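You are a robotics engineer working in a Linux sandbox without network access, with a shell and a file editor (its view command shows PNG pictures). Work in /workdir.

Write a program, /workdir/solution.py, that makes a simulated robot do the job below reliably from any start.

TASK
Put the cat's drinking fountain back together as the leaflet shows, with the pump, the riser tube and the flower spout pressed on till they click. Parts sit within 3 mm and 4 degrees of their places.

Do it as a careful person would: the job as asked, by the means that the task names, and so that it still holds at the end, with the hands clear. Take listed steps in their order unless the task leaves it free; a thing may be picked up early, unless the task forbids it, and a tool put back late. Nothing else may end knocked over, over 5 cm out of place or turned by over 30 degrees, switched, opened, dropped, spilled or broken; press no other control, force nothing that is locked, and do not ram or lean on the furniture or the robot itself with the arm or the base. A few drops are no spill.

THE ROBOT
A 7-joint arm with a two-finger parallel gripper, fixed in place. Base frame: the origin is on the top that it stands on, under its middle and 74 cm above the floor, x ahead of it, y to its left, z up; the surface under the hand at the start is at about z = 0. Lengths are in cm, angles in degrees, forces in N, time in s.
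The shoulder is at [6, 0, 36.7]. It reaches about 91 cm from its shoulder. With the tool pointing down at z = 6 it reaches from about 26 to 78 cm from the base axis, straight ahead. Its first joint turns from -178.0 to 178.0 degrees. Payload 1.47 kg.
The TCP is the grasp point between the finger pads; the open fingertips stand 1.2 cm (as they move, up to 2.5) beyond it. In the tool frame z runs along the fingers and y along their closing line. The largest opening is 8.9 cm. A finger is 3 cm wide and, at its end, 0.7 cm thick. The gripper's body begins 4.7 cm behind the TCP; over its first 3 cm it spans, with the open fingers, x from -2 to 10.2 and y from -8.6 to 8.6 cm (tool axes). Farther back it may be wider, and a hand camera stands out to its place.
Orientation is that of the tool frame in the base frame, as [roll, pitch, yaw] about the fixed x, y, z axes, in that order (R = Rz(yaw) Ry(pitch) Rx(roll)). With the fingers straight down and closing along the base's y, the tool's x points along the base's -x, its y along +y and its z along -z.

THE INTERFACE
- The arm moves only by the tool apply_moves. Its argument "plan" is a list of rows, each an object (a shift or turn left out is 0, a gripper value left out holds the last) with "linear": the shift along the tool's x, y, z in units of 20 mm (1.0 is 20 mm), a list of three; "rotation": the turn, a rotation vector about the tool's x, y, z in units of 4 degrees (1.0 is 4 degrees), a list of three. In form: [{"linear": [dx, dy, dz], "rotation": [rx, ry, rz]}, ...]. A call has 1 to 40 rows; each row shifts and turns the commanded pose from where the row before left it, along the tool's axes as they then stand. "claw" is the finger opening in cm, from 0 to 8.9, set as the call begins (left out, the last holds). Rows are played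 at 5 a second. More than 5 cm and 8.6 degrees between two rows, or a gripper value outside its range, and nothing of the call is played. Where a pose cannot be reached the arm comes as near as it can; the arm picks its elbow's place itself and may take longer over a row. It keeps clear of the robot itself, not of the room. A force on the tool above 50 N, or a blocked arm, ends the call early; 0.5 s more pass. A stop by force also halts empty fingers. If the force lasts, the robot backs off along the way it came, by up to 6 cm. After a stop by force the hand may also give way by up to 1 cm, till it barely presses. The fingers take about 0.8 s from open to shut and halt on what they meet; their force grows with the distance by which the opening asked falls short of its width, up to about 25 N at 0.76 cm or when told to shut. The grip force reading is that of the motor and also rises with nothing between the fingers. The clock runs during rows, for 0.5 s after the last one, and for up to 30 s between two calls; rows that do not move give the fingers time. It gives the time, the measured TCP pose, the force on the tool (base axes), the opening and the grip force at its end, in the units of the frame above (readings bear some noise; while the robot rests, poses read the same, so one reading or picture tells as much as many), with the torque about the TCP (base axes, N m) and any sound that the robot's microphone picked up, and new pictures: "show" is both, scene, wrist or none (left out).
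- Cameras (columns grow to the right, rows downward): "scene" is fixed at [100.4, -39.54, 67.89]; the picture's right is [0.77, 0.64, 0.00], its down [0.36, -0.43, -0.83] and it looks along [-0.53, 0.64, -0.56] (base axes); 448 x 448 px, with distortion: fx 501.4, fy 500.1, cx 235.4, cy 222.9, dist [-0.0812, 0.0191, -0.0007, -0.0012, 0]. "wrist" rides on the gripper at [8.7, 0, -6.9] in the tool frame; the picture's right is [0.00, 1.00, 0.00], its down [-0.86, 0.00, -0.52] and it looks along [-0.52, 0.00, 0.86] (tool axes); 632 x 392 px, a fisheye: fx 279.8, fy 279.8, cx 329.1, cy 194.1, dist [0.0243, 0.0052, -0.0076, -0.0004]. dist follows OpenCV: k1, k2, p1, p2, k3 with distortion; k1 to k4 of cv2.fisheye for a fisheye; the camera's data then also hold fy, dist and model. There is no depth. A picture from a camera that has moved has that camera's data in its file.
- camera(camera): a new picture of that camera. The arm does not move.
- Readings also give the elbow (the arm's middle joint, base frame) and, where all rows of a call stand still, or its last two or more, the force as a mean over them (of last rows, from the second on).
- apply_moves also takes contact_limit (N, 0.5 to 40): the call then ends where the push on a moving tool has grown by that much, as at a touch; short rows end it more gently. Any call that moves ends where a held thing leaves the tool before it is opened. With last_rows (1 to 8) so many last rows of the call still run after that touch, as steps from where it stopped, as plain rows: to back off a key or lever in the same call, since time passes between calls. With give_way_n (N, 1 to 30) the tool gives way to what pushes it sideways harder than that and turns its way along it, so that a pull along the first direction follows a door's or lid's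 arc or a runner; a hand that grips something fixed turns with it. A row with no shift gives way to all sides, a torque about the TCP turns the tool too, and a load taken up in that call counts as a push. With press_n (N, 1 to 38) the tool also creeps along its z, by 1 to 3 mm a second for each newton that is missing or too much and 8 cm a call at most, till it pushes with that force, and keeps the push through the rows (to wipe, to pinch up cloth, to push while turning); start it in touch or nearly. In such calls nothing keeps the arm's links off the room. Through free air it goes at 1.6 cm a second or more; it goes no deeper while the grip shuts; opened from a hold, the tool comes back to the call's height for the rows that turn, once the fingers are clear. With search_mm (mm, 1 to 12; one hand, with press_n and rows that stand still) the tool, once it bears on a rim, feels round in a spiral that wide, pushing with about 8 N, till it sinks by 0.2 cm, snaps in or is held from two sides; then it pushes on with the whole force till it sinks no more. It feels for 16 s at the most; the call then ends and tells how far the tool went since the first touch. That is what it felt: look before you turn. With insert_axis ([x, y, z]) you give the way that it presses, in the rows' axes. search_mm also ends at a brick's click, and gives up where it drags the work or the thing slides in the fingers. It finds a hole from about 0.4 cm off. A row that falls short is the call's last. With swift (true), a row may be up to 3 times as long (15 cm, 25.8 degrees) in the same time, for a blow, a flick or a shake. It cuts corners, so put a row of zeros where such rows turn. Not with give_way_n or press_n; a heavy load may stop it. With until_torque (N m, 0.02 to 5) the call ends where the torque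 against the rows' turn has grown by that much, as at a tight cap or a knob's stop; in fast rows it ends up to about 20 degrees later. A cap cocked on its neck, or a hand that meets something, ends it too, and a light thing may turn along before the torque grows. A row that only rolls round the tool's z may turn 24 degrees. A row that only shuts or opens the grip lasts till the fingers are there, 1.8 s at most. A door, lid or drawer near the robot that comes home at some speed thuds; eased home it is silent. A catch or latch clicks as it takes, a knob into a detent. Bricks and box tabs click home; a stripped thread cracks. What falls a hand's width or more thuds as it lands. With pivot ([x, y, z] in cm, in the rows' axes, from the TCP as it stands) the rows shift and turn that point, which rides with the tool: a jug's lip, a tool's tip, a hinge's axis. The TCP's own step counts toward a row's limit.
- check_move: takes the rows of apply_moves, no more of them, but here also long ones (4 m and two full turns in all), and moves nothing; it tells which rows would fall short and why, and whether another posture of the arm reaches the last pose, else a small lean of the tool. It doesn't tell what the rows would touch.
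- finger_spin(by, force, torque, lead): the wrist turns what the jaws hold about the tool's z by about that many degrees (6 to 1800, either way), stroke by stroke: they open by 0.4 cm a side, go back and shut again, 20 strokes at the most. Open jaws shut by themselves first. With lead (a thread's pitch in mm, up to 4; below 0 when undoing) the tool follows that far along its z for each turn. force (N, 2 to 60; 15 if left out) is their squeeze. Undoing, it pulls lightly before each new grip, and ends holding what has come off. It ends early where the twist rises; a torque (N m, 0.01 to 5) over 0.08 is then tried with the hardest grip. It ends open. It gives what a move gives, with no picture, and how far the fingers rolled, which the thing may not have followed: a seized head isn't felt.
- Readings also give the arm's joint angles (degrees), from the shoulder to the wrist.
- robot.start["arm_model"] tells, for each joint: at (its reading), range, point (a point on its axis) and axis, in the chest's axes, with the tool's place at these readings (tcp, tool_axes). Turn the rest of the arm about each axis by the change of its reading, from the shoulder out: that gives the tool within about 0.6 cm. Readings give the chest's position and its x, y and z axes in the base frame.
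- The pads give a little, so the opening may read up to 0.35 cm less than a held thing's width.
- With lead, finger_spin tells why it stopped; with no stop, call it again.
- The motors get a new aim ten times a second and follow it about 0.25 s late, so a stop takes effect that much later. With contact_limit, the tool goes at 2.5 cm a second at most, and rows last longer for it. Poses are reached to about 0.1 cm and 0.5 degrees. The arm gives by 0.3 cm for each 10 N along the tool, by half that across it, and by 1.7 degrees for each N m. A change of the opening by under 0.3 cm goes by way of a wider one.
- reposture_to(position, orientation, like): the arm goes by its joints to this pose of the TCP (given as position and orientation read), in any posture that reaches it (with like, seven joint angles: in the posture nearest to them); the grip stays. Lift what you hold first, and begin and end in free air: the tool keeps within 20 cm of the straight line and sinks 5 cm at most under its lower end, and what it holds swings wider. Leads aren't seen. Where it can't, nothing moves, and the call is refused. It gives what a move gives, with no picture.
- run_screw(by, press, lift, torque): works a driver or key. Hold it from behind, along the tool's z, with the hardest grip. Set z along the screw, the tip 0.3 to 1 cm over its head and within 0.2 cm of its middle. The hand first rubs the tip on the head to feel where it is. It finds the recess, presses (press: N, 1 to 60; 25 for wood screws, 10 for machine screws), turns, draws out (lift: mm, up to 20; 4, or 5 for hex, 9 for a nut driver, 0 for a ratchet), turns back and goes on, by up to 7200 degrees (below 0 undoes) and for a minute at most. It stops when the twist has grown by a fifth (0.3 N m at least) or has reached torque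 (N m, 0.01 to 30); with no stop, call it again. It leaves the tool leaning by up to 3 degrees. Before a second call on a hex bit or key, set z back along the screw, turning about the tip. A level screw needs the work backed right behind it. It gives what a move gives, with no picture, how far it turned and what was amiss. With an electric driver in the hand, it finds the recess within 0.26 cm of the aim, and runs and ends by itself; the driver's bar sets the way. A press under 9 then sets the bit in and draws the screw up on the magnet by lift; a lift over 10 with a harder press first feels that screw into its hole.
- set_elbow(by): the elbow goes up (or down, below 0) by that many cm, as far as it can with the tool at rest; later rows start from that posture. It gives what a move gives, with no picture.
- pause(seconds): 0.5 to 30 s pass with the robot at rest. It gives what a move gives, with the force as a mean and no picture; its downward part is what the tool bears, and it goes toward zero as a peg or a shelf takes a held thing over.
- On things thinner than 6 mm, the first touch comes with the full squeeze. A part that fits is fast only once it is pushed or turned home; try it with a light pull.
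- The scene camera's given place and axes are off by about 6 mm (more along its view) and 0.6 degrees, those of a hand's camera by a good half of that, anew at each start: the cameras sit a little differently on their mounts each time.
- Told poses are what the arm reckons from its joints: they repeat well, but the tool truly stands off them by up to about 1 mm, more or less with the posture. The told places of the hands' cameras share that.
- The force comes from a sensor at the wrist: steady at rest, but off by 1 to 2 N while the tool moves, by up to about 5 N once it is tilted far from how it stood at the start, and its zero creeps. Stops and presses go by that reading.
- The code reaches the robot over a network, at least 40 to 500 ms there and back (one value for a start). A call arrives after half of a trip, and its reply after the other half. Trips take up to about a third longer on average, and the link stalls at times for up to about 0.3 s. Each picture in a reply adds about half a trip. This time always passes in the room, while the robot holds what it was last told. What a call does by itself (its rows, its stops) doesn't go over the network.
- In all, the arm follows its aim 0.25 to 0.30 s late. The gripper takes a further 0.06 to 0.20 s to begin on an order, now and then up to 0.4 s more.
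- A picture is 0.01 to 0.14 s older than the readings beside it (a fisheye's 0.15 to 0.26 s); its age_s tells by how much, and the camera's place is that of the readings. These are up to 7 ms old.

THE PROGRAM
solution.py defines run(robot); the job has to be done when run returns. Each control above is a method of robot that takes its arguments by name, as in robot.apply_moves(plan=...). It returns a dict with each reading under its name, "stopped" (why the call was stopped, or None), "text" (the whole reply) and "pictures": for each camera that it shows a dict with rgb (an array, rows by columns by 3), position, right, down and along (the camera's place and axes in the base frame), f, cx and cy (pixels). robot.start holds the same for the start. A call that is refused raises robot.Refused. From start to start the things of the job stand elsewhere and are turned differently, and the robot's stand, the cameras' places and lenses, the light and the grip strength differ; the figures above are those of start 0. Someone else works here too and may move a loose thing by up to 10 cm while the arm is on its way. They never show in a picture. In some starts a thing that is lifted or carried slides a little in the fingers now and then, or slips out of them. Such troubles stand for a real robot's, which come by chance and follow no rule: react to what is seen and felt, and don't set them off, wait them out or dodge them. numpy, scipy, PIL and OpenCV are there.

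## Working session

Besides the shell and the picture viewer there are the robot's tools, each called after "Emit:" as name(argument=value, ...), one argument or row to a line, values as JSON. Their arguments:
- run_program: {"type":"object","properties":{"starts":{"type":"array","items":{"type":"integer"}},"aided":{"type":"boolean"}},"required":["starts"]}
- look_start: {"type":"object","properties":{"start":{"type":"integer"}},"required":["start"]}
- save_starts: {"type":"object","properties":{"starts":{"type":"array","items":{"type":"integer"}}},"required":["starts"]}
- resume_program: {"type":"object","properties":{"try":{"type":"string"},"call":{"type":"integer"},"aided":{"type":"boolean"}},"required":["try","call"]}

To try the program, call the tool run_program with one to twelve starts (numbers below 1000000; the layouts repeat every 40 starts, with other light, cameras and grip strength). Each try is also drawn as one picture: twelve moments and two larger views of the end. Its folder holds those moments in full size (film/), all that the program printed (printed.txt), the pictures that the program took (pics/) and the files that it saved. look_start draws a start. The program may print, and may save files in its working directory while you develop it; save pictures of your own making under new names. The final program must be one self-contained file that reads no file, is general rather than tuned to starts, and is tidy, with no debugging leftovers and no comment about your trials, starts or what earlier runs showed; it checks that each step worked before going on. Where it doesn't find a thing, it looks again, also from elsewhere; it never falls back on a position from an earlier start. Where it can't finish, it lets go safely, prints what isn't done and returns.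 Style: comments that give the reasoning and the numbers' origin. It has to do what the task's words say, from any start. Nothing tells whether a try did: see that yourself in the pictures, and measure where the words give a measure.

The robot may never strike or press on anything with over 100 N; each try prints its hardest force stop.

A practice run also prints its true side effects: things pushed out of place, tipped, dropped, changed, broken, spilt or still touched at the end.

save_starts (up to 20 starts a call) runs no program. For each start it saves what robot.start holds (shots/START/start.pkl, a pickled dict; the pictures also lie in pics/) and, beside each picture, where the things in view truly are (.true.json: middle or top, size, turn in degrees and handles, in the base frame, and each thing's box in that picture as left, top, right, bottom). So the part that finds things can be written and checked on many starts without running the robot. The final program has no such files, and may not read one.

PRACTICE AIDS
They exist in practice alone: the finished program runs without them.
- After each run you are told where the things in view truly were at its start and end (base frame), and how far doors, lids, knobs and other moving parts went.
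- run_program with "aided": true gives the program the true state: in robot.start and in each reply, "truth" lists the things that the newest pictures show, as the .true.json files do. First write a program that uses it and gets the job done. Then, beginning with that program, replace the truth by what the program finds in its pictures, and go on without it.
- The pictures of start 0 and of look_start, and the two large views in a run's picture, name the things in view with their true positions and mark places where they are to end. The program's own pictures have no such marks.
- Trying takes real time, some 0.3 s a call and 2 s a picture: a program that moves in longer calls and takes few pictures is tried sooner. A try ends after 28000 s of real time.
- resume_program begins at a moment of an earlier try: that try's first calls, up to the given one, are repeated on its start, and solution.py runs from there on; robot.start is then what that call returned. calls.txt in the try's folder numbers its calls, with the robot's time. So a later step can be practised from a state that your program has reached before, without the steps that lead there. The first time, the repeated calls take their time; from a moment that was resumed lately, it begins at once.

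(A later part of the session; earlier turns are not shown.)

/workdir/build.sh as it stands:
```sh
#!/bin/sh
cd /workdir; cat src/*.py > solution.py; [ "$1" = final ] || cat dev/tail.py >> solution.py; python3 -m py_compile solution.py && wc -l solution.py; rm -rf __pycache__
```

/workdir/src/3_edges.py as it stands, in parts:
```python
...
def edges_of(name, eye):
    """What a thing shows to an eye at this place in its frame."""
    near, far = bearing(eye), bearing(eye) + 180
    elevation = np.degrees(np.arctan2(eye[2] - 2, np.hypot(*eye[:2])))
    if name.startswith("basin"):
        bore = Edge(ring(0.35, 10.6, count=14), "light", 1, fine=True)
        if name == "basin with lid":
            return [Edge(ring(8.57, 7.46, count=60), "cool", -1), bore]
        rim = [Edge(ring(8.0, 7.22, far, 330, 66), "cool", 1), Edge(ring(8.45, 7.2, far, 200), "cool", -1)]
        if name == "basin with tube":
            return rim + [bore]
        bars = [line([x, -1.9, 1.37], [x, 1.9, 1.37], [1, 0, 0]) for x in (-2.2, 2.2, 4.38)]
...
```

```bash
cd /workdir && cat src/6_job.py; cat dev/tail.py
```

```text
# ---------------------------------------------------------------- the job

class Stuck(Exception):
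    """The job cannot go on."""


# Where a part that has met a rim is tried next. Its clearance is about 0.1 cm all round.
SEARCH = [radius * heading(angle) for radius, angles in
          ((0, [0]), (0.12, range(0, 720, 120)[:3]), (0.12, range(60, 420, 120)), (0.24, range(0, 1800, 150)))
          for angle in angles]
HIGH = 37    # over the plant and the leaflet


class Job:
    def __init__(self, robot):
        self.arm = Arm(robot)
        self.table = Table()
        self.things = self.table.things
        self.mount, self.wood = np.zeros(6), None
        self.basin_known, self.done = False, []
        self.held, self.in_hand = None, None   # the part's name, and its pose in the tool's frame

    # ---- moving

    def travel(self, tool):
        """Goes round what is known to stand in the way, and slowly where it comes near something."""
        arm, body = self.arm, hand_points(self.arm.gap)
        if self.held:
            body = np.vstack([body, self.in_hand.of(part_points(self.held))])
        poses = between(arm.aim, self.table.way(arm.aim, tool, body), 3)
        free = next((k for k, pose in enumerate(poses) if self.table.clearance(pose.of(body)) < 1.5), len(poses))
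        arrived = not free or arm.follow(poses[:free])
        if arrived and poses[free:]:
            arrived = arm.follow(poses[free:], 0.5, contact_limit=4)
        if not arrived:
            raise Retry(f"the arm stopped on its way: {arm.stopped}")
        arm.raise_elbow()

    def rise(self, point, spin=0):
        """Goes up and to the posture with the most room for all joints, high above a point."""
        self.arm.move(Pose(at_height(self.arm.aim.p, max(HIGH, self.arm.aim.p[2])), self.arm.aim.R))
        self.arm.reposture(Pose(at_height(point, HIGH), tool_axes(azimuth(point) + spin)))

    # ---- looking

    def look(self):
        view = View(self.arm.picture(), self.arm.gap, self.mount, self.wood)
        self.wood = view.wood if self.wood is None else self.wood
        return view

    def look_round(self, point, height):
        """Pictures all round a point; the camera looks inward past the fingers."""
        views = []
        for spin in (-135, -45, 45, 135)[::1 if spin_of(self.arm.aim) < 0 else -1]:
            self.travel(Pose(at_height(point, height), tool_axes(azimuth(point) + spin)))
            views.append(self.look())
        return views

    def overviews(self, hints):
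        """Looks round from high above one place after another: the hints, then all the arm's range."""
        self.arm.grip(8.9)
        for hint in hints + [SHOULDER + 45 * heading(angle) for angle in (0, 45, -45, 90, -90)]:
            point = at_height(SHOULDER + np.clip(apart(hint, SHOULDER), 28, 58) * heading(azimuth(hint)), 0)
            self.rise(point, -135)
            yield point, self.look_round(point, HIGH)

    def places(self, name, views, middle, reach, count):
        """Where a thing may stand by its colours: in reach, and not where another one is."""
        chart = Chart(views, middle, reach, 0.4 if reach > 20 else 0.25)
        allowed = np.abs(np.linalg.norm(chart.xy - SHOULDER[:2], axis=-1) - 50) < 40
        for other, pose in self.things.items():
            if other != name:
                allowed &= np.linalg.norm(chart.xy - pose.p[:2], axis=-1) > SHAPES[other].radius
        return chart.candidates(LOOKS[name], allowed, count)

    def spot(self, name, views, middle, reach):
        """Notes a part that stands on the table within reach of a point; tells whether there is one."""
        for point in self.places(name, views, middle, reach, 8):
            found = locate(views, name, point)
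            if found.support > GOOD_FIT:
                self.things[name] = found.pose
                return True
        return False

    def spot_parts(self, views, middle):
        for name in sorted(PARTS, key=lambda name: -PARTS[name].radius):
            if name not in self.things:
                self.spot(name, views, middle, 70)

    def find_part(self, name):
        for point, views in self.overviews([self.arm.aim.p, self.things["basin"].p]):
            self.spot_parts(views, point)
            self.table.note(views)
            if name in self.things:
                return
        raise Stuck(f"the {name} was not found")

    @property
    def stage(self):
        """The name of what there is to see of the basin by now."""
        return "basin with lid" if "lid" in self.done else "basin with tube" if "tube" in self.done else "basin"

    def seat_of(self, name, yaw=0.0):
        return self.things["basin"] @ upright(PARTS[name].seat, yaw, PARTS[name].seat[2])

    def place_basin(self, pose):
        self.things["basin"] = pose
        self.things.update({name: self.seat_of(name) for name in self.done})

    def find_basin(self):
        """Finds the basin and the parts. The basin, seen from eight sides, also shows how the
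        camera sits on its mount."""
        for name in ["basin"] + self.done:
            self.things.pop(name, None)
        scene = View(self.arm.picture("scene"))
        hints = Chart([scene], (35, 0), 75, 0.5).candidates(LOOKS[self.stage], least=0.02)
        centred = (3, 3, 0, 0, 0, 0)
        for middle, high in self.overviews(hints):
            for point in self.places(self.stage, high, middle, 50, 3):
                for view in high:
                    view.set_mount(self.mount)
                found = fit(high, self.stage, upright(point), centred, (20, 14, 10, 7, 5, 5), mount_freedom=0.4)
                if found.support < GOOD_FIT:
                    continue
                self.mount = found.mount
                self.place_basin(found.pose)
                self.table.note(high + [scene])
                low = self.look_round(found.pose.p, 15)
                found = fit(high + low, self.stage, found.pose, centred, (10, 7, 5, 5), mount_freedom=0.4)
                found = fit(high + low, self.stage, locate(low, self.stage, found.pose.p).pose,
                            windows=(3, 2, 2, 2), mount_freedom=0.4)
                self.mount = found.mount
                self.place_basin(found.pose)
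                self.spot_parts(high, middle)
                self.table.note(high + low)
                self.basin_known = True
                return
        raise Stuck("the basin was not found")

    def check_part(self, name, view):
        """Brings a loose part's pose up to date from a near picture; tells how far it was off."""
        before = self.things[name]
        found = fit([view], name, before, windows=(7, 4, 3, 2))
        self.things[name] = found.pose
        if found.support < SURE_FIT and not self.spot(name, [view], before.p, 14) and found.support < 0.5:
            del self.things[name]
            raise Retry(f"the {name} is no longer where it was")
        now = self.things[name]
        self.things[name] = upright(now.p, before.yaw + wrap(now.yaw - before.yaw, PERIODS[name][0]))
        return apart(now.p, before.p)

    def check_basin(self, view):
        """Brings the basin's pose up to date. Past a held disc, only enough of it shows to tell
        that it is still there."""
        if self.held:
            view = view.without((self.arm.pose @ self.in_hand).of(1.05 * part_points(self.held)))
        found = fit([view], self.stage, self.things["basin"], (1, 1, 0, 0, 0, 1))
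        self.basin_known = found.support > 0.35
        if not self.basin_known:
            raise Retry("the basin is no longer where it was")
        if not self.held or not PARTS[self.held].disc:
            self.place_basin(found.pose)

    def check_hold(self, behind):
        """Brings the held part's pose in the hand up to date, and gives the picture. A part slides
        straight down; only a disc is large enough to show more than that in one picture."""
        view, pose = self.look(), self.arm.pose @ self.in_hand
        freedom = (0.1, 0.1, 0.3, 1, 1, 1) if PARTS[self.held].disc else (0, 0, 0.3, 0, 0, 0)
        fits = [fit([view], self.held, pose.shifted(-slide * UP), freedom, behind=behind)
                for slide in (0, 0.3, 0.6, 0.9)]
        best = max(found.support for found in fits)
        if best > 0.25:
            self.in_hand = self.arm.pose.inverse() @ next(found.pose for found in fits if found.support > best - 0.1)
        return view

    # ---- taking and setting down

    def choose_grasp(self, name):
        pose = self.things[name]
        grasps = self.table.grasps(name, pose)[:15]
        for again in (False, True):
            if again:
                self.rise(self.things["basin"].p)
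            for grasp in grasps:
                tool = pose @ grasp.tool
                if self.arm.can(route(self.arm.aim, backed(tool, LOOK_FROM), 20) + [tool]):
                    return grasp
        raise Stuck(f"the hand finds no way to the {name}")

    def take(self, name):
        """Takes a part and lifts it; tells whether it can go into the basin as it is held."""
        part, arm = PARTS[name], self.arm
        _, grip, width, direct = self.choose_grasp(name)
        if name == "foam" and direct:
            # The fingers are wider than the foam and must overhang away from the pump. Either
            # side of the foam may face the pump: take the one that spares the wrist a long turn.
            if abs(spin_of(self.seat_of(name) @ grip)) > 90:
                flip = upright((0, 0), 180)
                self.things[name], grip = self.things[name] @ flip, flip @ grip
            grip = grip.shifted([0.65, 0, 0])
        arm.grip(width + OPEN_BY)
        self.travel(backed(self.things[name] @ grip, LOOK_FROM))
        for back in (LOOK_FROM, part.height - part.tip + 1.5, 0):
            if back < LOOK_FROM and not arm.creep(backed(self.things[name] @ grip, back)):
                raise Retry(f"the hand met something on its way to the {name}")
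            if self.check_part(name, self.look()) > (1.5 if back else 0.4):
                raise Retry(f"the {name} was moved")
        arm.grip(0)
        if abs(arm.gap - width) > 0.4:
            raise Retry(f"the fingers shut to {arm.gap} cm, which is not the {name}'s width")
        # The fingers have pushed the part into their middle and turned it square to them.
        self.held = name
        self.in_hand = Pose(arm.pose.inverse().of(self.things.pop(name).p) * [1, 0, 1], grip.R.T)
        arm.move(arm.aim.shifted(3 * UP), 1)
        self.check_hold("wood")
        return direct

    def release(self):
        self.arm.grip(self.arm.gap + 0.9)
        self.held = None

    def set_aside(self):
        """Stands the held part on a free spot, from where it can be taken straight from above."""
        name, arm = self.held, self.arm
        for spot, spin in product(self.table.free_spots(name, arm.aim.p)[:60], (0, -45, 45, -90, 90)):
            pose = upright(spot, azimuth(spot) + spin - tool_yaw(self.in_hand.inverse()))
            tool = pose @ self.in_hand.inverse()
            points = np.array([backed(tool, back).of(hand_points(arm.gap + 1)) for back in (0, 4, LOOK_FROM)])
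            if in_reach(tool) and self.table.clearance(points) > 1:
                grasps = self.table.grasps(name, pose)
                if grasps and grasps[0].cost < 6:
                    break
        else:
            raise Stuck(f"there is no free spot for the {name}")
        self.travel(tool.shifted(2.5 * UP))
        self.check_hold("wood")
        arm.press((pose @ self.in_hand.inverse()).shifted(-0.5 * UP), 3)
        if (arm.pose @ self.in_hand).p[2] > 0.8:
            self.table.block(spot)
            raise Retry(f"the {name} met something where it was to stand")
        self.release()
        self.things[name] = pose
        arm.move(backed(arm.aim, 5), 1.5)

    # ---- putting in

    def push_home(self, seat):
        """Lowers the held part onto its seat. Where it meets a rim, it is lifted a little and
        tried beside, so that nothing is dragged or forced."""
        name, arm = self.held, self.arm
        part, clicks = PARTS[name], arm.clicks
        height, middle, offsets = part.entry + 0.3, np.zeros(3), iter(SEARCH)
        while (offset := next(offsets, None)) is not None:
            home = (seat @ self.in_hand.inverse()).shifted(middle + offset)
            arm.move(home.shifted(height * UP), 0.3)
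            arm.press(home.shifted(-0.6 * UP))
            if arm.clicks > clicks or (not part.clicks and arm.pose.p[2] - home.p[2] < 0.2):
                return
            self.check_hold("basin")
            short = (arm.pose @ self.in_hand).p[2] - seat.p[2]
            if short < 0.25:
                if part.clicks:
                    arm.press(arm.aim.shifted(-0.6 * UP), 6)
                if arm.clicks > clicks or not part.clicks:
                    return
            if short < height - 0.7:
                # It has passed one rim and met the next, so the search begins anew from here.
                middle, offsets = middle + offset, iter(SEARCH[1:])
            height = max(short, 0.3) + 0.3
            arm.move(Pose(at_height(arm.aim.p, home.p[2] + height), arm.aim.R), 0.3)
        raise Retry(f"the {name} does not go home")

    def put_in(self):
        name, arm = self.held, self.arm
        part = PARTS[name]
        yaws = [0] if name == "foam" else np.arange(0, 360, PERIODS[name][0])
        yaw = min(yaws, key=lambda yaw: abs(spin_of(self.seat_of(name, yaw) @ self.in_hand.inverse())))

        def over(height):
            return (self.seat_of(name, yaw) @ self.in_hand.inverse()).shifted(height * UP)

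        clear = over(max(part.entry, 7.2 - part.seat[2]) + 2.5)
        # A disc would hide the basin, so the hand first looks from beside it.
        aside = 9 * clear.R[:, 1] * np.sign((arm.aim.p - clear.p) @ clear.R[:, 1])
        self.travel(clear.shifted(aside * part.disc))
        self.check_basin(self.check_hold("basin"))
        if part.disc:
            arm.move(clear)
        if not arm.creep(over(part.entry + 1.2)):
            raise Retry(f"the {name} met something above its place")
        self.check_hold("basin")
        self.push_home(self.seat_of(name, yaw))
        self.release()
        arm.move(backed(arm.aim, max(17 - arm.aim.p[2], 5)), 1.5)
        view = self.look()
        found = fit([view], name, self.seat_of(name, yaw), (0.1, 0.1, 0.3, 2, 2, 3), behind="basin")
        self.done.append(name)
        if name != "flower":
            self.check_basin(view)

    def back_off(self):
        """Gets the hand clear after a step that failed."""
        arm = self.arm
        if self.held and arm.held_gap:
            arm.creep(arm.aim.shifted(max(12 - (arm.aim @ self.in_hand).p[2], 2) * UP))
        else:
            self.held = None
            if arm.gap < 1 or arm.held_gap:
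                arm.grip(arm.gap + OPEN_BY)
            arm.move(backed(arm.aim, 6), 1.5)

    def install(self, name):
        failed = False
        for _ in range(10):
            try:
                if failed:
                    self.back_off()
                if self.held:
                    self.set_aside()
                if not self.basin_known:
                    self.find_basin()
                if name not in self.things:
                    self.find_part(name)
                if name not in self.done and self.take(name):
                    self.put_in()
                if name in self.done:
                    return
                failed = False
            except Retry as trouble:
                print(trouble)
                failed = True
        raise Stuck(f"the {name} could not be put in")


def run(robot):
    job = Job(robot)
    try:
        for name in PARTS:
            job.install(name)
    except Stuck as trouble:
        print("Not done:", trouble)


# ======== DEV TAIL
import pickle as _pk, traceback as _tb, builtins as _bi, time as _time
_NM={'basin':'basin','pump':'pump','block':'foam','tube':'tube','carrier':'carrier','filter':'filter','lid':'lid','spout':'flower','leaflet':'leaflet','fern':'fern'}
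_L=open('log.txt','w',buffering=1); _S={'truth':{},'pic':0,'call':0,'job':None}
np.set_printoptions(precision=2,suppress=True,linewidth=250)
def _log(*a): _bi.print(*a,file=_L)
def print(*a): _log('PRINT',*a); _bi.print(*a)
class _Robot:
    def __init__(s,r): s.r=r; s.start=r.start; s.Refused=r.Refused
    def __getattr__(s,n):
        f=getattr(s.r,n)
        def g(**k):
            r=f(**k); _S['call']+=1
            if n=='camera':
                _S['pic']+=1; j=_S['job']
                if 'truth' in r: _S['truth']={_NM.get(t['name'].split()[-1],t['name']):t for t in r['truth']}
                _pk.dump(dict(r,gap=j.arm.gap,mount=j.mount,wood=j.wood,tool=(j.arm.pose.p,j.arm.pose.R),things={a:(b.p,b.R) for a,b in j.things.items()},held=j.held,in_hand=j.held and (j.in_hand.p,j.in_hand.R)),open('p%03d.pkl'%_S['pic'],'wb'))
                _log('  #%d pic %d'%(_S['call'],_S['pic']),k['camera'])
            elif n=='check_move':
                _log('  #%d check'%_S['call'],r['text'][:260].replace('\n',' | '))
            else:
                ex=[x[:110] for x in r['text'].split('\n') if x.split(':')[0] not in('t','position','orientation','contact_force','torque','finger_gap','grasp_force','joint angles','elbow','chest position','chest axes',"joints allow a turn about the tool's z of",'mean force','truth')]
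                _log('  #%d'%_S['call'],n[:5],len(k.get('plan',[])),{a:b for a,b in k.items() if a not in('plan','like','position','orientation')} or '','t',r['t'],r['position'],'F',r['contact_force'],'T',r['torque'],'gap',r['finger_gap'],'J',[round(r['joint angles'][i]) for i in (2,6)],*ex)
            return r
        return g
_fit=fit; _depth=[0]
def _cmp(name,pose):
    name=name.split()[0]; t=_S['truth'].get(name)
    if not t: return ''
    c=pose.of([0,0,SHAPES[name].height/2])
    return 'err %s yaw %.1f tilt %.1f/%s'%(c-t['centre'],wrap(pose.yaw-t['yaw'],PERIODS[name][0]),pose.tilt,t['tilt'])
def fit(views,name,guess,*a,**k):
    f=_fit(views,name,guess,*a,**k)
    if not _depth[0]: _log('    fit',name.replace(' with ','+'),len(views),'sup %.2f'%f.support,'at',f.pose.p,'moved',f.pose.p-guess.p,turn_of(f.pose.R@guess.R.T),_cmp(name,f.pose))
    return f
_locate=locate
def locate(views,name,point,*a,**k):
    _depth[0]+=1; f=_locate(views,name,point,*a,**k); _depth[0]-=1
    if not _depth[0]: _log('    locate',name,'sup %.2f'%f.support,'at',f.pose.p,'from',point,_cmp(name,f.pose))
    return f
def _wrap(n):
    f=getattr(Job,n)
    def g(s,*a,**k):
        _log('>',n,*[x for x in a if isinstance(x,str)]); r=f(s,*a,**k)
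        if n=='find_basin': _log('    plant',s.table.plant,_S['truth'].get('fern',{}).get('centre'),'missing',[p for p in PARTS if p not in s.things],'mount',s.mount)
        if n=='choose_grasp': t=s.things[a[0]]@r.tool; _log('    grasp spin %.0f pitch %.0f r %.1f cost %.1f'%(spin_of(t),180-t.tilt,apart(t.p,SHOULDER),r.cost),r.width,r.direct)
        return r
    setattr(Job,n,g)
for _n in list(vars(Job)):
    if callable(getattr(Job,_n)) and _n[0]!='_' and _n not in('look','travel','creep','seat_of','check_part','places','overviews','spot_parts','place_basin','check_hold','check_basin','home'): _wrap(_n)
_ch=Job.check_hold
def _c(s,*a,**k):
    b=s.in_hand; n=s.held; _depth[0]+=1; sup=[]
    global _fit
    f0=_fit
    def f1(*a,**k): r=f0(*a,**k); sup.append(round(r.support,2)); return r
    _fit=f1
    try: return _ch(s,*a,**k)
    finally:
        _fit=f0; _depth[0]-=1
        if s.held: _log('    hold',n,sup,'moved',s.in_hand.p-b.p,turn_of(s.in_hand.R@b.R.T),_cmp(n,s.arm.pose@s.in_hand))
Job.check_hold=_c
_init=Job.__init__
def _i(s,r): _init(s,r); _S['job']=s
Job.__init__=_i
_run=run
def run(robot):
    t0=_time.time()
    try: _run(_Robot(robot))
    except Exception: _log(_tb.format_exc()); _bi.print(_tb.format_exc()[-400:])
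    _log('END calls',_S['call'],'pics',_S['pic'],'real',round(_time.time()-t0))
```

```bash
cd /workdir && cat dev/drops.py dev/t7.py dev/lib.py dev/d1.py dev/m1.py lg; ls runs | tail -20; ls start0/pics
```

```text
exec(open('/workdir/dev/lib.py').read())
def drops(run='016'):
    for d in sorted(glob.glob(f'/workdir/runs/{run}_*'),key=lambda d:int(d.split('start')[1])):
        for l in open(d+'/log.txt'):
            if l.startswith('DROP'):
                name=l.split()[1]; i=int(l.split()[-1]); R=[pickle.load(open(f'{d}/p{k:03d}.pkl','rb')) for k in range(i,i+4)]
                T={}
                for r in R: T.update(truths(r['truth']))
                yield d.split('start')[1],name,[View(r['pictures']['wrist'],r['gap'],r['mount'],r['wood']) for r in R],T.get(name),{k:Pose(*v) for k,v in R[0]['things'].items()},Pose(*R[0]['tool']).p
if __name__=='__main__':
    ims=[];L=[]
    for s,name,V,t,things,p in drops():
        if not t or name=='filter' or (t['tilt']<3 and t['foot_top_z'][0]<.1): continue
        v=min(V,key=lambda v:np.linalg.norm(v.project(np.array(t['centre']))-[329,130])); u=v.project(np.array(t['centre']))
        ims.append(cv2.resize(cv2.getRectSubPix(v.rgb,(70,70),(float(u[0]),float(u[1]))),(210,210),interpolation=cv2.INTER_CUBIC)); L.append(f"{s} {name} {t['tilt']}")
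    mont(ims,8,'/tmp/m.png',L)
exec(open('/workdir/dev/drops.py').read().split('if __name__')[0])
from multiprocessing import Pool
D=[d for d in drops() if d[3] and (len(sys.argv)<2 or d[1] in sys.argv[1:])]
def one(k):
    s,name,V,t,things,p=D[k]; t0=time.time()
    ch=Chart(V,p,25,0.25); allowed=np.ones(ch.xy.shape[:2],bool)
    for o,q in things.items():
        if o not in(name,'basin'): allowed&=np.linalg.norm(ch.xy-q.p[:2],axis=-1)>3
    C=ch.candidates([(c,0,0,r,sh) for c,r,sh in FALLEN_LOOKS[name]],allowed,4,lifts=(1.3,2.5,3.7,5,7,9))
    F=[locate_fallen(V,name,c,PARTS[name].height,'basin' if apart(c,things['basin'].p)<8 else 'wood') for c in C]
    if not F: return f'{s} {name} none'
    b=int(np.argmax([f.support for f in F])); f=F[b]; e=f.pose.of(PARTS[name].height/2*UP)-t['centre']
    return f"{s} {name} in={apart(t['centre'],things['basin'].p)<8:d} cand {[round(float(np.linalg.norm(c-t['centre'])),1) for c in C]} sup {[round(f.support,2) for f in F]} err {np.linalg.norm(e):.2f} tilt {f.pose.tilt:.0f}/{t['tilt']} {time.time()-t0:.0f}s"
with Pool(2) as P: print('\n'.join(sorted(P.map(one,range(len(D))),key=lambda l:l.split()[1])))
import sys,glob,pickle,json,time
sys.path.insert(0,'/workdir/dev')
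from mont import *
exec(''.join(open(f).read() for f in sorted(glob.glob('/workdir/src/*.py'))))
NM={'basin':'basin','pump':'pump','block':'foam','tube':'tube','carrier':'carrier','filter':'filter','lid':'lid','spout':'flower','leaflet':'leaflet','fern':'fern'}
def truths(ts): return {NM[t['name'].split()[-1]]:t for t in ts}
def start_truth(s):
    T={}
    for c in('scene','wrist'): T.update(truths(json.load(open(f'/workdir/shots/{s%40}/pics/000_{c}.true.json'))['things']))
    return T
def pk(f,gap=8.88,**k):
    r=pickle.load(open(f,'rb')); c=list(r['pictures'])[0]
    return View(r['pictures'][c],gap if c=='wrist' else None,**k)
np.set_printoptions(precision=2,suppress=True,linewidth=200)
def draw(v,name,pose,size=480,w=2):
    z=4; im=cv2.resize(v.rgb,None,fx=z,fy=z,interpolation=cv2.INTER_CUBIC); U=[]
    for e in edges_of(name,pose.inverse().of(v.camera.p)):
        P,sl,off,st=measure(v,pose,e,w); u=v.project(P); U.append(u)
        for a,o,s in zip(u,off,st): cv2.circle(im,tuple(int(b) for b in (a+.5)*z),2,(0,255,0) if abs(o)<1 and s>2 else (255,0,0),-1)
    U=np.vstack(U)
    if not len(U): U=np.array([[0,0],[632,392.]])
    c=(U.min(0)+U.max(0))/2*z; h=int((U.max(0)-U.min(0)).max()*z/2+40)
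    return cv2.resize(cv2.getRectSubPix(im,(2*h,2*h),(float(c[0]),float(c[1]))),(size,size),interpolation=cv2.INTER_AREA)
def tpose(t): return upright(t['centre'],t['yaw'],t['foot_top_z'][0])
OLD={v:k for k,v in NM.items()}
exec(open('/workdir/dev/lib.py').read())
# d1 run name cols ids...: draw the program's belief (held pose or things)
def load(run,i):
    r=pickle.load(open(f'/workdir/runs/{run}/p{i:03d}.pkl','rb')); v=View(r['pictures']['wrist'],r['gap'],r['mount'],r['wood'])
    return r,v
if __name__=='__main__':
    run,name,cols=sys.argv[1:4]; ims=[]
    for i in map(int,sys.argv[4:]):
        r,v=load(run,i)
        pose=Pose(*r['tool'])@Pose(*r['in_hand']) if r['held']==name else Pose(*r['things'][name.split()[0]])
        ims.append(draw(v,name,pose,400)[::-1,::-1])
    mont(ims,int(cols),'/tmp/m.png',sys.argv[4:])
import sys; sys.path.insert(0,'/workdir/dev')
from mont import *
run=sys.argv[1]; ids=[int(a) for a in sys.argv[3:]]
ims=[pickle.load(open(f'/workdir/runs/{run}/p{i:03d}.pkl','rb'))['pictures']['wrist']['rgb'][::-1,::-1] for i in ids]
mont(ims,int(sys.argv[2]),'/tmp/m.png',[str(i) for i in ids])
#!/bin/bash
# lg RUN START from-regex [lines] [occurrence]
f=$(ls -d /workdir/runs/$1_start$2)/log.txt
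n=$(grep -n -E "$3" $f | sed -n "${5:-1}p" | cut -d: -f1)
tail -n +${n:-1} $f | sed 's/stopped in row \([0-9]*\): the force on the tool changed.*/STOP\1/; s/contact_limit/cl/; s/ J \[[^]]*\]//; s/  */ /g; s/\[ /[/g; s/ \]/]/g' | awk '/ pic [0-9]+ wrist/{p=" p"$3; next} {print $0 p; p=""}' | head -${4:-30} | cut -c1-220
014_start15
014_start22
014_start3
014_start30
014_start33
014_start37
014_start38
014_start8
014_start9
015_start0
015_start1
015_start3
016_start10
016_start11
016_start12
016_start2
016_start4
016_start5
016_start6
016_start7
000_scene.json
000_scene.png
000_wrist.json
000_wrist.png
```

View /workdir/start0/pics/000_scene.png

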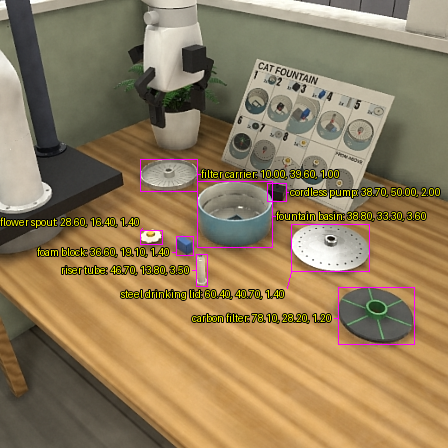

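```bash
cd /workdir && sed -i 's/    elevation = np.degrees(np.arctan2(eye\[2\] - 2, np.hypot(\*eye\[:2\])))/    elevation = float(np.degrees(np.arctan2(eye[2] - 2, np.hypot(*eye[:2]))))/' src/3_edges.py && time OMP_NUM_THREADS=1 python3 dev/t7.py
```

```text
4 filter in=0 cand [1.3, 3.2, 3.3, 3.3] sup [1.0, 1.0, 1.0, 1.0] err 0.11 tilt 0/0 8s
5 filter in=0 cand [0.9, 3.3, 3.5, 3.6] sup [0.92, 0.92, 0.93, 0.92] err 0.05 tilt 4/3 8s
6 filter in=1 cand [3.4, 3.8, 4.4, 4.9] sup [0.37, 0.36, 0.24, 0.23] err 2.60 tilt 10/14 7s
7 filter in=1 cand [2.0, 4.9, 5.0, 5.1] sup [0.42, 0.2, 0.19, 0.2] err 1.68 tilt 17/16 7s
10 filter in=0 cand [0.9, 3.4, 3.4, 3.4] sup [0.91, 0.91, 0.91, 0.91] err 0.05 tilt 4/4 8s
11 filter in=0 cand [1.8, 3.3, 3.6, 3.5] sup [0.84, 0.84, 0.13, 0.21] err 0.06 tilt 7/6 8s
12 filter in=1 cand [0.6, 7.8, 8.0, 6.9] sup [0.92, 0.17, 0.16, 0.18] err 0.12 tilt 1/0 7s
2 flower in=0 cand [0.2] sup [0.91] err 0.14 tilt 3/0 2s
4 flower in=1 cand [0.5] sup [1.0] err 0.31 tilt 30/0 1s
5 flower in=0 cand [1.2] sup [0.98] err 0.17 tilt 5/0 2s
6 flower in=1 cand [1.7] sup [1.0] err 0.90 tilt 9/177 1s
7 flower in=0 cand [0.2] sup [0.87] err 0.04 tilt 158/158 2s
10 flower in=0 cand [1.0, 20.1, 23.3, 22.1] sup [0.9, 0.35, 0.23, 0.54] err 0.18 tilt 45/45 6s
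11 flower in=0 cand [1.1, 16.8, 25.4, 22.8] sup [0.96, 0.31, 0.34, 0.39] err 0.10 tilt 3/0 6s
12 flower in=1 cand [1.7, 24.9, 28.1] sup [0.94, 0.33, 0.16] err 1.04 tilt 8/179 4s
2 foam in=1 cand [0.2] sup [0.9] err 0.23 tilt 24/28 2s
4 foam in=0 cand [1.1, 5.8, 8.1] sup [0.96, 0.42, 0.27] err 0.29 tilt 1/0 7s
5 foam in=0 cand [1.1] sup [0.87] err 0.19 tilt 0/0 2s
6 foam in=0 cand [1.1] sup [0.83] err 0.34 tilt 178/0 2s
7 foam in=0 cand [0.5] sup [0.92] err 0.23 tilt 94/90 2s
10 foam in=0 cand [0.8] sup [0.89] err 0.04 tilt 91/90 2s
11 foam in=0 cand [0.5, 2.5] sup [0.88, 0.36] err 0.23 tilt 42/90 5s
12 foam in=0 cand [1.1, 16.2] sup [0.96, 0.39] err 0.21 tilt 2/0 5s
2 pump in=1 cand [2.7, 7.4, 8.7, 36.4] sup [0.51, 0.41, 0.48, 0.36] err 3.17 tilt 126/7 12s
4 pump in=1 cand [25.0, 0.7, 25.0, 24.9] sup [0.54, 0.66, 0.35, 0.31] err 0.10 tilt 21/20 12s
5 pump in=0 cand [0.5, 19.1, 33.9, 21.6] sup [0.94, 0.53, 0.81, 0.53] err 0.76 tilt 179/0 12s
6 pump in=0 cand [0.6, 9.6, 9.6, 10.7] sup [0.9, 0.51, 0.45, 0.43] err 0.81 tilt 179/0 12s
7 pump in=1 cand [1.8, 26.9, 29.7, 25.6] sup [0.65, 0.36, 0.41, 0.43] err 1.36 tilt 143/15 12s
10 pump in=1 cand [1.9, 2.8, 7.1, 29.8] sup [0.51, 0.4, 0.37, 0.41] err 0.90 tilt 125/13 12s
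12 pump in=0 cand [2.0, 21.4, 16.3, 17.7] sup [0.93, 0.57, 0.46, 0.48] err 0.09 tilt 146/147 12s
2 tube in=0 cand [32.4, 20.8, 28.1, 25.2] sup [0.37, 0.37, 0.38, 0.45] err 26.55 tilt 30/0 5s
4 tube in=1 cand [28.0, 33.5, 23.6, 18.6] sup [0.42, 0.38, 0.27, 0.41] err 27.99 tilt 115/93 5s
5 tube in=0 cand [23.0, 23.2, 33.2, 26.5] sup [0.39, 0.45, 0.26, 0.49] err 26.17 tilt 125/93 5s
6 tube in=1 cand [25.6, 28.7, 23.9, 29.0] sup [0.39, 0.38, 0.42, 0.4] err 23.47 tilt 61/0 5s
7 tube in=0 cand [25.5, 28.7, 30.4, 30.0] sup [0.38, 0.58, 0.34, 0.38] err 29.51 tilt 36/93 5s
10 tube in=1 cand [33.4, 30.3, 28.8, 29.3] sup [0.44, 0.3, 0.25, 0.28] err 34.04 tilt 51/0 5s
11 tube in=1 cand [26.6, 37.4, 37.9, 25.5] sup [0.35, 0.53, 0.58, 0.35] err 36.88 tilt 1/99 5s
12 tube in=1 cand [37.1, 39.2, 26.9, 24.0] sup [0.4, 0.53, 0.42, 0.5] err 39.96 tilt 107/91 5s
real	1m59.019s
user	3m45.825s
sys	0m1.705s
```

```bash
cd /workdir && python3 dev/drops.py
```

```text
(no output)
```

View /tmp/m.png

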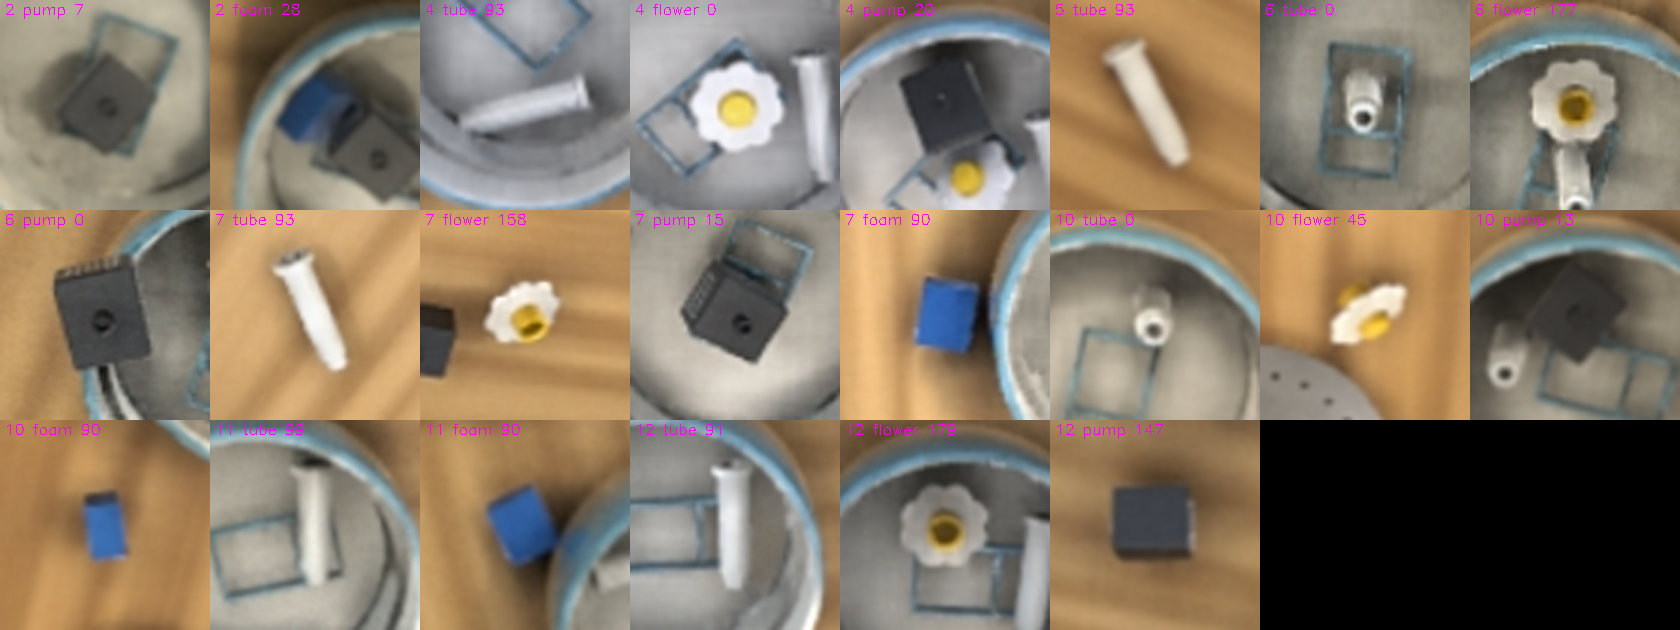

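```bash
cd /workdir && ./build.sh
```

```text
1268 solution.py
```

Emit:
run_program(
  starts=[14,16,17,18,19,20,21,23,24,25,26,27],
  aided=true,
)

```text
start 14: the program ran to its end; ended at 351 s after 206 calls; force stops 0; side effects: none; picture: runs/017_start14/film.png
truly, at the start (base frame, cm): fountain basin middle [31.1, -40.9, 3.6], turned -168.0 degrees; foam block middle [39.3, -18.7, 1.4], turned 60.0 degrees; filter carrier middle [64.3, -30.1, 1.0], turned -178.0 degrees; carbon filter middle [-9.8, -21.6, 1.2], turned 168.0 degrees; steel drinking lid middle [10.2, -41.8, 1.4], turned -177.0 degrees; cordless pump middle [46.8, -24.7, 2.0], turned -48.0 degrees; riser tube middle [44.3, -48.2, 3.5], turned 28.0 degrees; flower spout middle [35.5, -8.3, 1.4], turned 60.0 degrees; leaflet middle [33.1, -64.8, 13.3], turned -175.0 degrees
truly, at the end (base frame, cm): fountain basin middle [31.1, -40.9, 3.6], turned -168.0 degrees; steel drinking lid middle [31.1, -41.0, 8.1], turned 177.0 degrees; flower spout middle [31.1, -40.9, 11.2], turned 12.0 degrees; leaflet middle [33.1, -64.8, 13.3], turned -175.0 degrees

start 16: the program ran to its end; ended at 353 s after 209 calls; force stops 0; side effects: none; picture: runs/017_start16/film.png
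truly, at the start (base frame, cm): fountain basin middle [40.0, 33.0, 3.6], turned 0.0 degrees; foam block middle [37.2, 12.6, 1.4], turned -29.0 degrees; filter carrier middle [12.4, 37.6, 1.0], turned 15.0 degrees; carbon filter middle [79.1, 21.3, 1.2], turned -9.0 degrees; steel drinking lid middle [60.0, 40.5, 1.4], turned -1.0 degrees; cordless pump middle [41.4, 46.5, 2.0], turned 111.0 degrees; riser tube middle [43.1, 19.1, 3.5], turned 31.0 degrees; flower spout middle [32.7, 47.2, 1.4], turned -54.0 degrees; fern middle [-4.0, 56.0, 17.0], turned 130.0 degrees; leaflet middle [41.0, 63.0, 13.3], turned 3.0 degrees
truly, at the end (base frame, cm): fountain basin middle [40.0, 33.0, 3.6], turned 0.0 degrees; steel drinking lid middle [40.1, 33.1, 8.1], turned 0.0 degrees; flower spout middle [40.0, 33.0, 11.2], turned -180.0 degrees; leaflet middle [41.0, 63.0, 13.3], turned 3.0 degrees
the foam was moved

start 17: the program ran to its end; ended at 412 s after 257 calls; force stops 0; side effects: none; picture: runs/017_start17/film.png
truly, at the start (base frame, cm): fountain basin middle [36.1, 8.7, 3.6], turned -23.0 degrees; foam block middle [63.6, 20.8, 1.4], turned 161.0 degrees; filter carrier middle [16.3, 32.6, 1.0], turned 4.0 degrees; carbon filter middle [80.0, 14.3, 1.2], turned -32.0 degrees; steel drinking lid middle [62.2, 38.4, 1.4], turned 0.0 degrees; cordless pump middle [34.6, 30.7, 2.0], turned 85.0 degrees; riser tube middle [56.2, 10.9, 3.5], turned 64.0 degrees; flower spout middle [44.2, 32.0, 1.4], turned -134.0 degrees; leaflet middle [44.6, 60.6, 13.3], turned -3.0 degrees
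truly, at the end (base frame, cm): fountain basin middle [36.1, 8.7, 3.6], turned -23.0 degrees; steel drinking lid middle [36.1, 8.7, 8.1], turned -7.0 degrees; flower spout middle [36.1, 8.7, 11.2], turned -157.0 degrees
the flower was moved

start 18: the program ran to its end; ended at 351 s after 212 calls; force stops 0; side effects: none; picture: runs/017_start18/film.png
truly, at the start (base frame, cm): fountain basin middle [53.1, -18.1, 3.6], turned 2.0 degrees; foam block middle [47.5, -3.9, 1.4], turned -156.0 degrees; filter carrier middle [74.6, -7.3, 1.0], turned -85.0 degrees; carbon filter middle [13.1, -24.3, 1.2], turned 180.0 degrees; steel drinking lid middle [30.5, -35.6, 1.4], turned 174.0 degrees; cordless pump middle [61.0, -31.3, 2.0], turned 18.0 degrees; riser tube middle [50.5, -46.2, 3.5], turned 27.0 degrees; flower spout middle [52.2, -37.9, 1.4], turned 137.0 degrees
truly, at the end (base frame, cm): fountain basin middle [53.0, -18.1, 3.6], turned 2.0 degrees; steel drinking lid middle [53.1, -18.1, 8.1], turned -163.0 degrees; flower spout middle [53.0, -18.1, 11.2], turned 93.0 degrees; leaflet middle [54.9, -61.1, 13.3], turned -179.0 degrees
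the flower was moved

start 19: the program ran to its end; ended at 315 s after 143 calls; force stops 0; side effects: cf carrier is still touched; picture: runs/017_start19/film.png
truly, at the start (base frame, cm): fountain basin middle [28.0, -39.5, 3.6], turned -6.0 degrees; foam block middle [11.5, -32.0, 1.4], turned -81.0 degrees; filter carrier middle [36.6, -6.3, 1.0], turned -64.0 degrees; carbon filter middle [18.8, -73.2, 1.2], turned -103.0 degrees; steel drinking lid middle [40.3, -60.0, 1.4], turned -88.0 degrees; cordless pump middle [41.9, -32.6, 2.0], turned -73.0 degrees; riser tube middle [24.4, -54.5, 3.5], turned 102.0 degrees; flower spout middle [31.6, -24.8, 1.4], turned -168.0 degrees; leaflet middle [62.1, -42.0, 13.3], turned -86.0 degrees
truly, at the end (base frame, cm): fountain basin middle [28.0, -39.5, 3.6], turned -6.0 degrees; foam block middle [31.2, -39.8, 2.0], turned -6.0 degrees; filter carrier middle [38.8, 4.2, 12.6], turned -40.0 degrees; carbon filter middle [18.8, -73.2, 1.2], turned -103.0 degrees; steel drinking lid middle [40.3, -60.0, 1.4], turned -88.0 degrees; cordless pump middle [28.0, -39.5, 2.6], turned -5.0 degrees; riser tube middle [28.0, -39.5, 7.1], turned 116.0 degrees; flower spout middle [31.6, -24.8, 1.4], turned -168.0 degrees; fern middle [56.0, 4.0, 17.0], turned 40.0 degrees
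the carrier was moved
the arm stopped on its way: stopped in row 14: the force on the tool changed by as much as was asked; the commanded pose now lies on the row's line, as far along as the tool got
the arm stopped on its way: None
the arm stopped on its way: None
the arm stopped on its way: None
the arm stopped on its way: None
the arm stopped on its way: None
the arm stopped on its way: None
the arm stopped on its way: None
Not done: the carrier could not be put in

start 20: the program ran to its end; ended at 588 s after 315 calls; force stops 0; side effects: none; picture: runs/017_start20/film.png
truly, at the start (base frame, cm): fountain basin middle [45.7, -27.7, 3.6], turned 180.0 degrees; foam block middle [47.7, -5.0, 1.4], turned -122.0 degrees; filter carrier middle [75.5, -33.2, 1.0], turned -153.0 degrees; carbon filter middle [6.5, -34.1, 1.2], turned -167.0 degrees; steel drinking lid middle [24.5, -35.5, 1.4], turned 180.0 degrees; cordless pump middle [39.7, -2.4, 2.0], turned 34.0 degrees; riser tube middle [47.9, -44.5, 3.5], turned 23.0 degrees; flower spout middle [37.9, -43.8, 1.4], turned -23.0 degrees
truly, at the end (base frame, cm): fountain basin middle [45.7, -27.6, 3.6], turned 180.0 degrees; steel drinking lid middle [45.8, -27.7, 8.1], turned 180.0 degrees; flower spout middle [45.8, -27.6, 11.2], turned -45.0 degrees; leaflet middle [49.1, -58.4, 13.3], turned -179.0 degrees
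the pump was moved
the foam does not go home

start 21: the program ran to its end; ended at 312 s after 190 calls; force stops 0; side effects: none; picture: runs/017_start21/film.png
truly, at the start (base frame, cm): fountain basin middle [39.7, -27.3, 3.6], turned 177.0 degrees; foam block middle [26.7, -15.8, 1.4], turned 165.0 degrees; filter carrier middle [60.4, -12.8, 1.0], turned -68.0 degrees; carbon filter middle [1.2, -33.4, 1.2], turned -163.0 degrees; steel drinking lid middle [19.5, -35.5, 1.4], turned 180.0 degrees; cordless pump middle [44.4, -13.3, 2.0], turned -150.0 degrees; riser tube middle [27.3, -23.1, 3.5], turned -50.0 degrees; flower spout middle [54.2, -37.9, 1.4], turned -42.0 degrees
truly, at the end (base frame, cm): fountain basin middle [39.7, -27.3, 3.6], turned 177.0 degrees; steel drinking lid middle [39.8, -27.3, 8.1], turned 177.0 degrees; flower spout middle [39.7, -27.3, 11.2], turned -47.0 degrees; leaflet middle [41.7, -59.5, 13.3], turned 179.0 degrees

start 23: the program ran to its end; ended at 359 s after 185 calls; force stops 0; side effects: none; picture: runs/017_start23/film.png
truly, at the start (base frame, cm): fountain basin middle [29.2, -31.8, 3.6], turned 176.0 degrees; foam block middle [28.2, -8.3, 1.4], turned -45.0 degrees; filter carrier middle [61.5, -32.2, 1.0], turned 151.0 degrees; carbon filter middle [-9.1, -24.8, 1.2], turned 163.0 degrees; steel drinking lid middle [9.5, -40.5, 1.4], turned 180.0 degrees; cordless pump middle [44.7, -37.8, 2.0], turned 7.0 degrees; riser tube middle [47.6, -44.2, 3.5], turned 172.0 degrees; flower spout middle [31.8, -46.8, 1.4], turned 90.0 degrees
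truly, at the end (base frame, cm): fountain basin middle [29.2, -31.8, 3.6], turned 176.0 degrees; steel drinking lid middle [29.2, -31.9, 8.1], turned -154.0 degrees; flower spout middle [29.2, -31.8, 11.2], turned 86.0 degrees; leaflet middle [34.2, -65.6, 13.3], turned 178.0 degrees

start 24: the program ran to its end; ended at 382 s after 185 calls; force stops 0; side effects: none; picture: runs/017_start24/film.png
truly, at the start (base frame, cm): fountain basin middle [50.0, -23.1, 3.6], turned 180.0 degrees; foam block middle [35.5, -6.9, 1.4], turned -5.0 degrees; filter carrier middle [68.0, 0.0, 1.0], turned -147.0 degrees; carbon filter middle [9.7, -33.1, 1.2], turned -168.0 degrees; steel drinking lid middle [31.1, -24.1, 1.4], turned 179.0 degrees; cordless pump middle [41.5, -5.9, 2.0], turned -49.0 degrees; riser tube middle [62.5, -18.6, 3.5], turned 143.0 degrees; flower spout middle [42.3, -37.6, 1.4], turned -77.0 degrees
truly, at the end (base frame, cm): fountain basin middle [50.0, -23.1, 3.6], turned -180.0 degrees; steel drinking lid middle [50.1, -23.2, 8.1], turned -165.0 degrees; flower spout middle [50.0, -23.1, 11.2], turned 46.0 degrees; leaflet middle [52.4, -54.6, 13.3], turned -175.0 degrees

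start 25: the program ran to its end; ended at 280 s after 163 calls; force stops 0; side effects: none; picture: runs/017_start25/film.png
truly, at the start (base frame, cm): fountain basin middle [54.0, -21.5, 3.6], turned 89.0 degrees; foam block middle [36.5, -36.2, 1.4], turned 150.0 degrees; filter carrier middle [79.9, -28.2, 1.0], turned 144.0 degrees; carbon filter middle [13.3, -25.7, 1.2], turned -165.0 degrees; steel drinking lid middle [34.2, -22.1, 1.4], turned 174.0 degrees; cordless pump middle [57.2, 1.0, 2.0], turned -85.0 degrees; riser tube middle [58.5, -7.8, 3.5], turned -25.0 degrees; flower spout middle [67.2, -12.0, 1.4], turned -61.0 degrees; leaflet middle [52.6, -53.0, 13.3], turned -173.0 degrees
truly, at the end (base frame, cm): fountain basin middle [53.9, -21.5, 3.6], turned 89.0 degrees; filter carrier middle [53.9, -21.6, 5.2], turned 148.0 degrees; carbon filter middle [13.1, -25.7, 1.2], turned -164.0 degrees; steel drinking lid middle [34.2, -22.1, 1.4], turned 174.0 degrees; riser tube middle [53.9, -21.5, 7.1], turned -94.0 degrees; flower spout middle [67.2, -12.0, 1.4], turned -61.0 degrees
the part slipped out of the fingers
the part slipped out of the fingers
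joint in like]))
                                       ^^^^^^^^^^^^^^^^^^^^^^^^^^^^^^^^^^^^^^
  File "solution.py", line 1210, in g
    r=f(**k); _S['call']+=1
           ~~~~~~~~~~~~^^
Refused: it found no way there; nothing moved

start 26: the program ran to its end; ended at 371 s after 213 calls; force stops 0; side effects: none; picture: runs/017_start26/film.png
truly, at the start (base frame, cm): fountain basin middle [47.2, -41.7, 3.6], turned 77.0 degrees; foam block middle [41.1, -20.4, 1.4], turned 59.0 degrees; filter carrier middle [73.5, -26.5, 1.0], turned -150.0 degrees; carbon filter middle [13.5, -19.4, 1.2], turned -180.0 degrees; steel drinking lid middle [24.5, -40.5, 1.4], turned 180.0 degrees; cordless pump middle [36.7, -26.7, 2.0], turned -46.0 degrees; riser tube middle [47.9, -28.8, 3.5], turned 177.0 degrees; flower spout middle [61.3, -43.4, 1.4], turned -180.0 degrees
truly, at the end (base frame, cm): fountain basin middle [47.2, -41.7, 3.6], turned 77.0 degrees; steel drinking lid middle [47.3, -41.8, 8.1], turned -163.0 degrees; flower spout middle [47.2, -41.7, 11.2], turned 167.0 degrees; leaflet middle [48.5, -64.8, 13.3], turned -177.0 degrees

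start 27: the program ran to its end; ended at 276 s after 156 calls; force stops 0; side effects: cf filter is still touched; picture: runs/017_start27/film.png
truly, at the start (base frame, cm): fountain basin middle [34.9, -35.3, 3.6], turned 95.0 degrees; foam block middle [22.4, -38.6, 1.4], turned -134.0 degrees; filter carrier middle [62.2, -35.8, 1.0], turned 159.0 degrees; carbon filter middle [6.1, -22.9, 1.2], turned -170.0 degrees; steel drinking lid middle [9.5, -40.5, 1.4], turned 180.0 degrees; cordless pump middle [20.1, -17.6, 2.0], turned -1.0 degrees; riser tube middle [29.9, -15.3, 3.5], turned -64.0 degrees; flower spout middle [43.1, -20.8, 1.4], turned 103.0 degrees
truly, at the end (base frame, cm): fountain basin middle [34.9, -35.3, 3.6], turned 95.0 degrees; filter carrier middle [35.0, -35.3, 5.2], turned -11.0 degrees; carbon filter middle [10.3, -14.2, 2.9], turned -170.0 degrees; steel drinking lid middle [9.5, -40.5, 1.4], turned 180.0 degrees; riser tube middle [34.9, -35.3, 7.1], turned -84.0 degrees; flower spout middle [43.1, -20.8, 1.4], turned 103.0 degrees
the filter was moved
the arm stopped on its way: None
the arm stopped on its way: None
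the arm stopped on its way: None
the arm stopped on its way: None
the arm stopped on its way: None
the arm stopped on its way: None
the arm stopped on its way: None
the arm stopped on its way: None
Not done: the filter could not be put in
```

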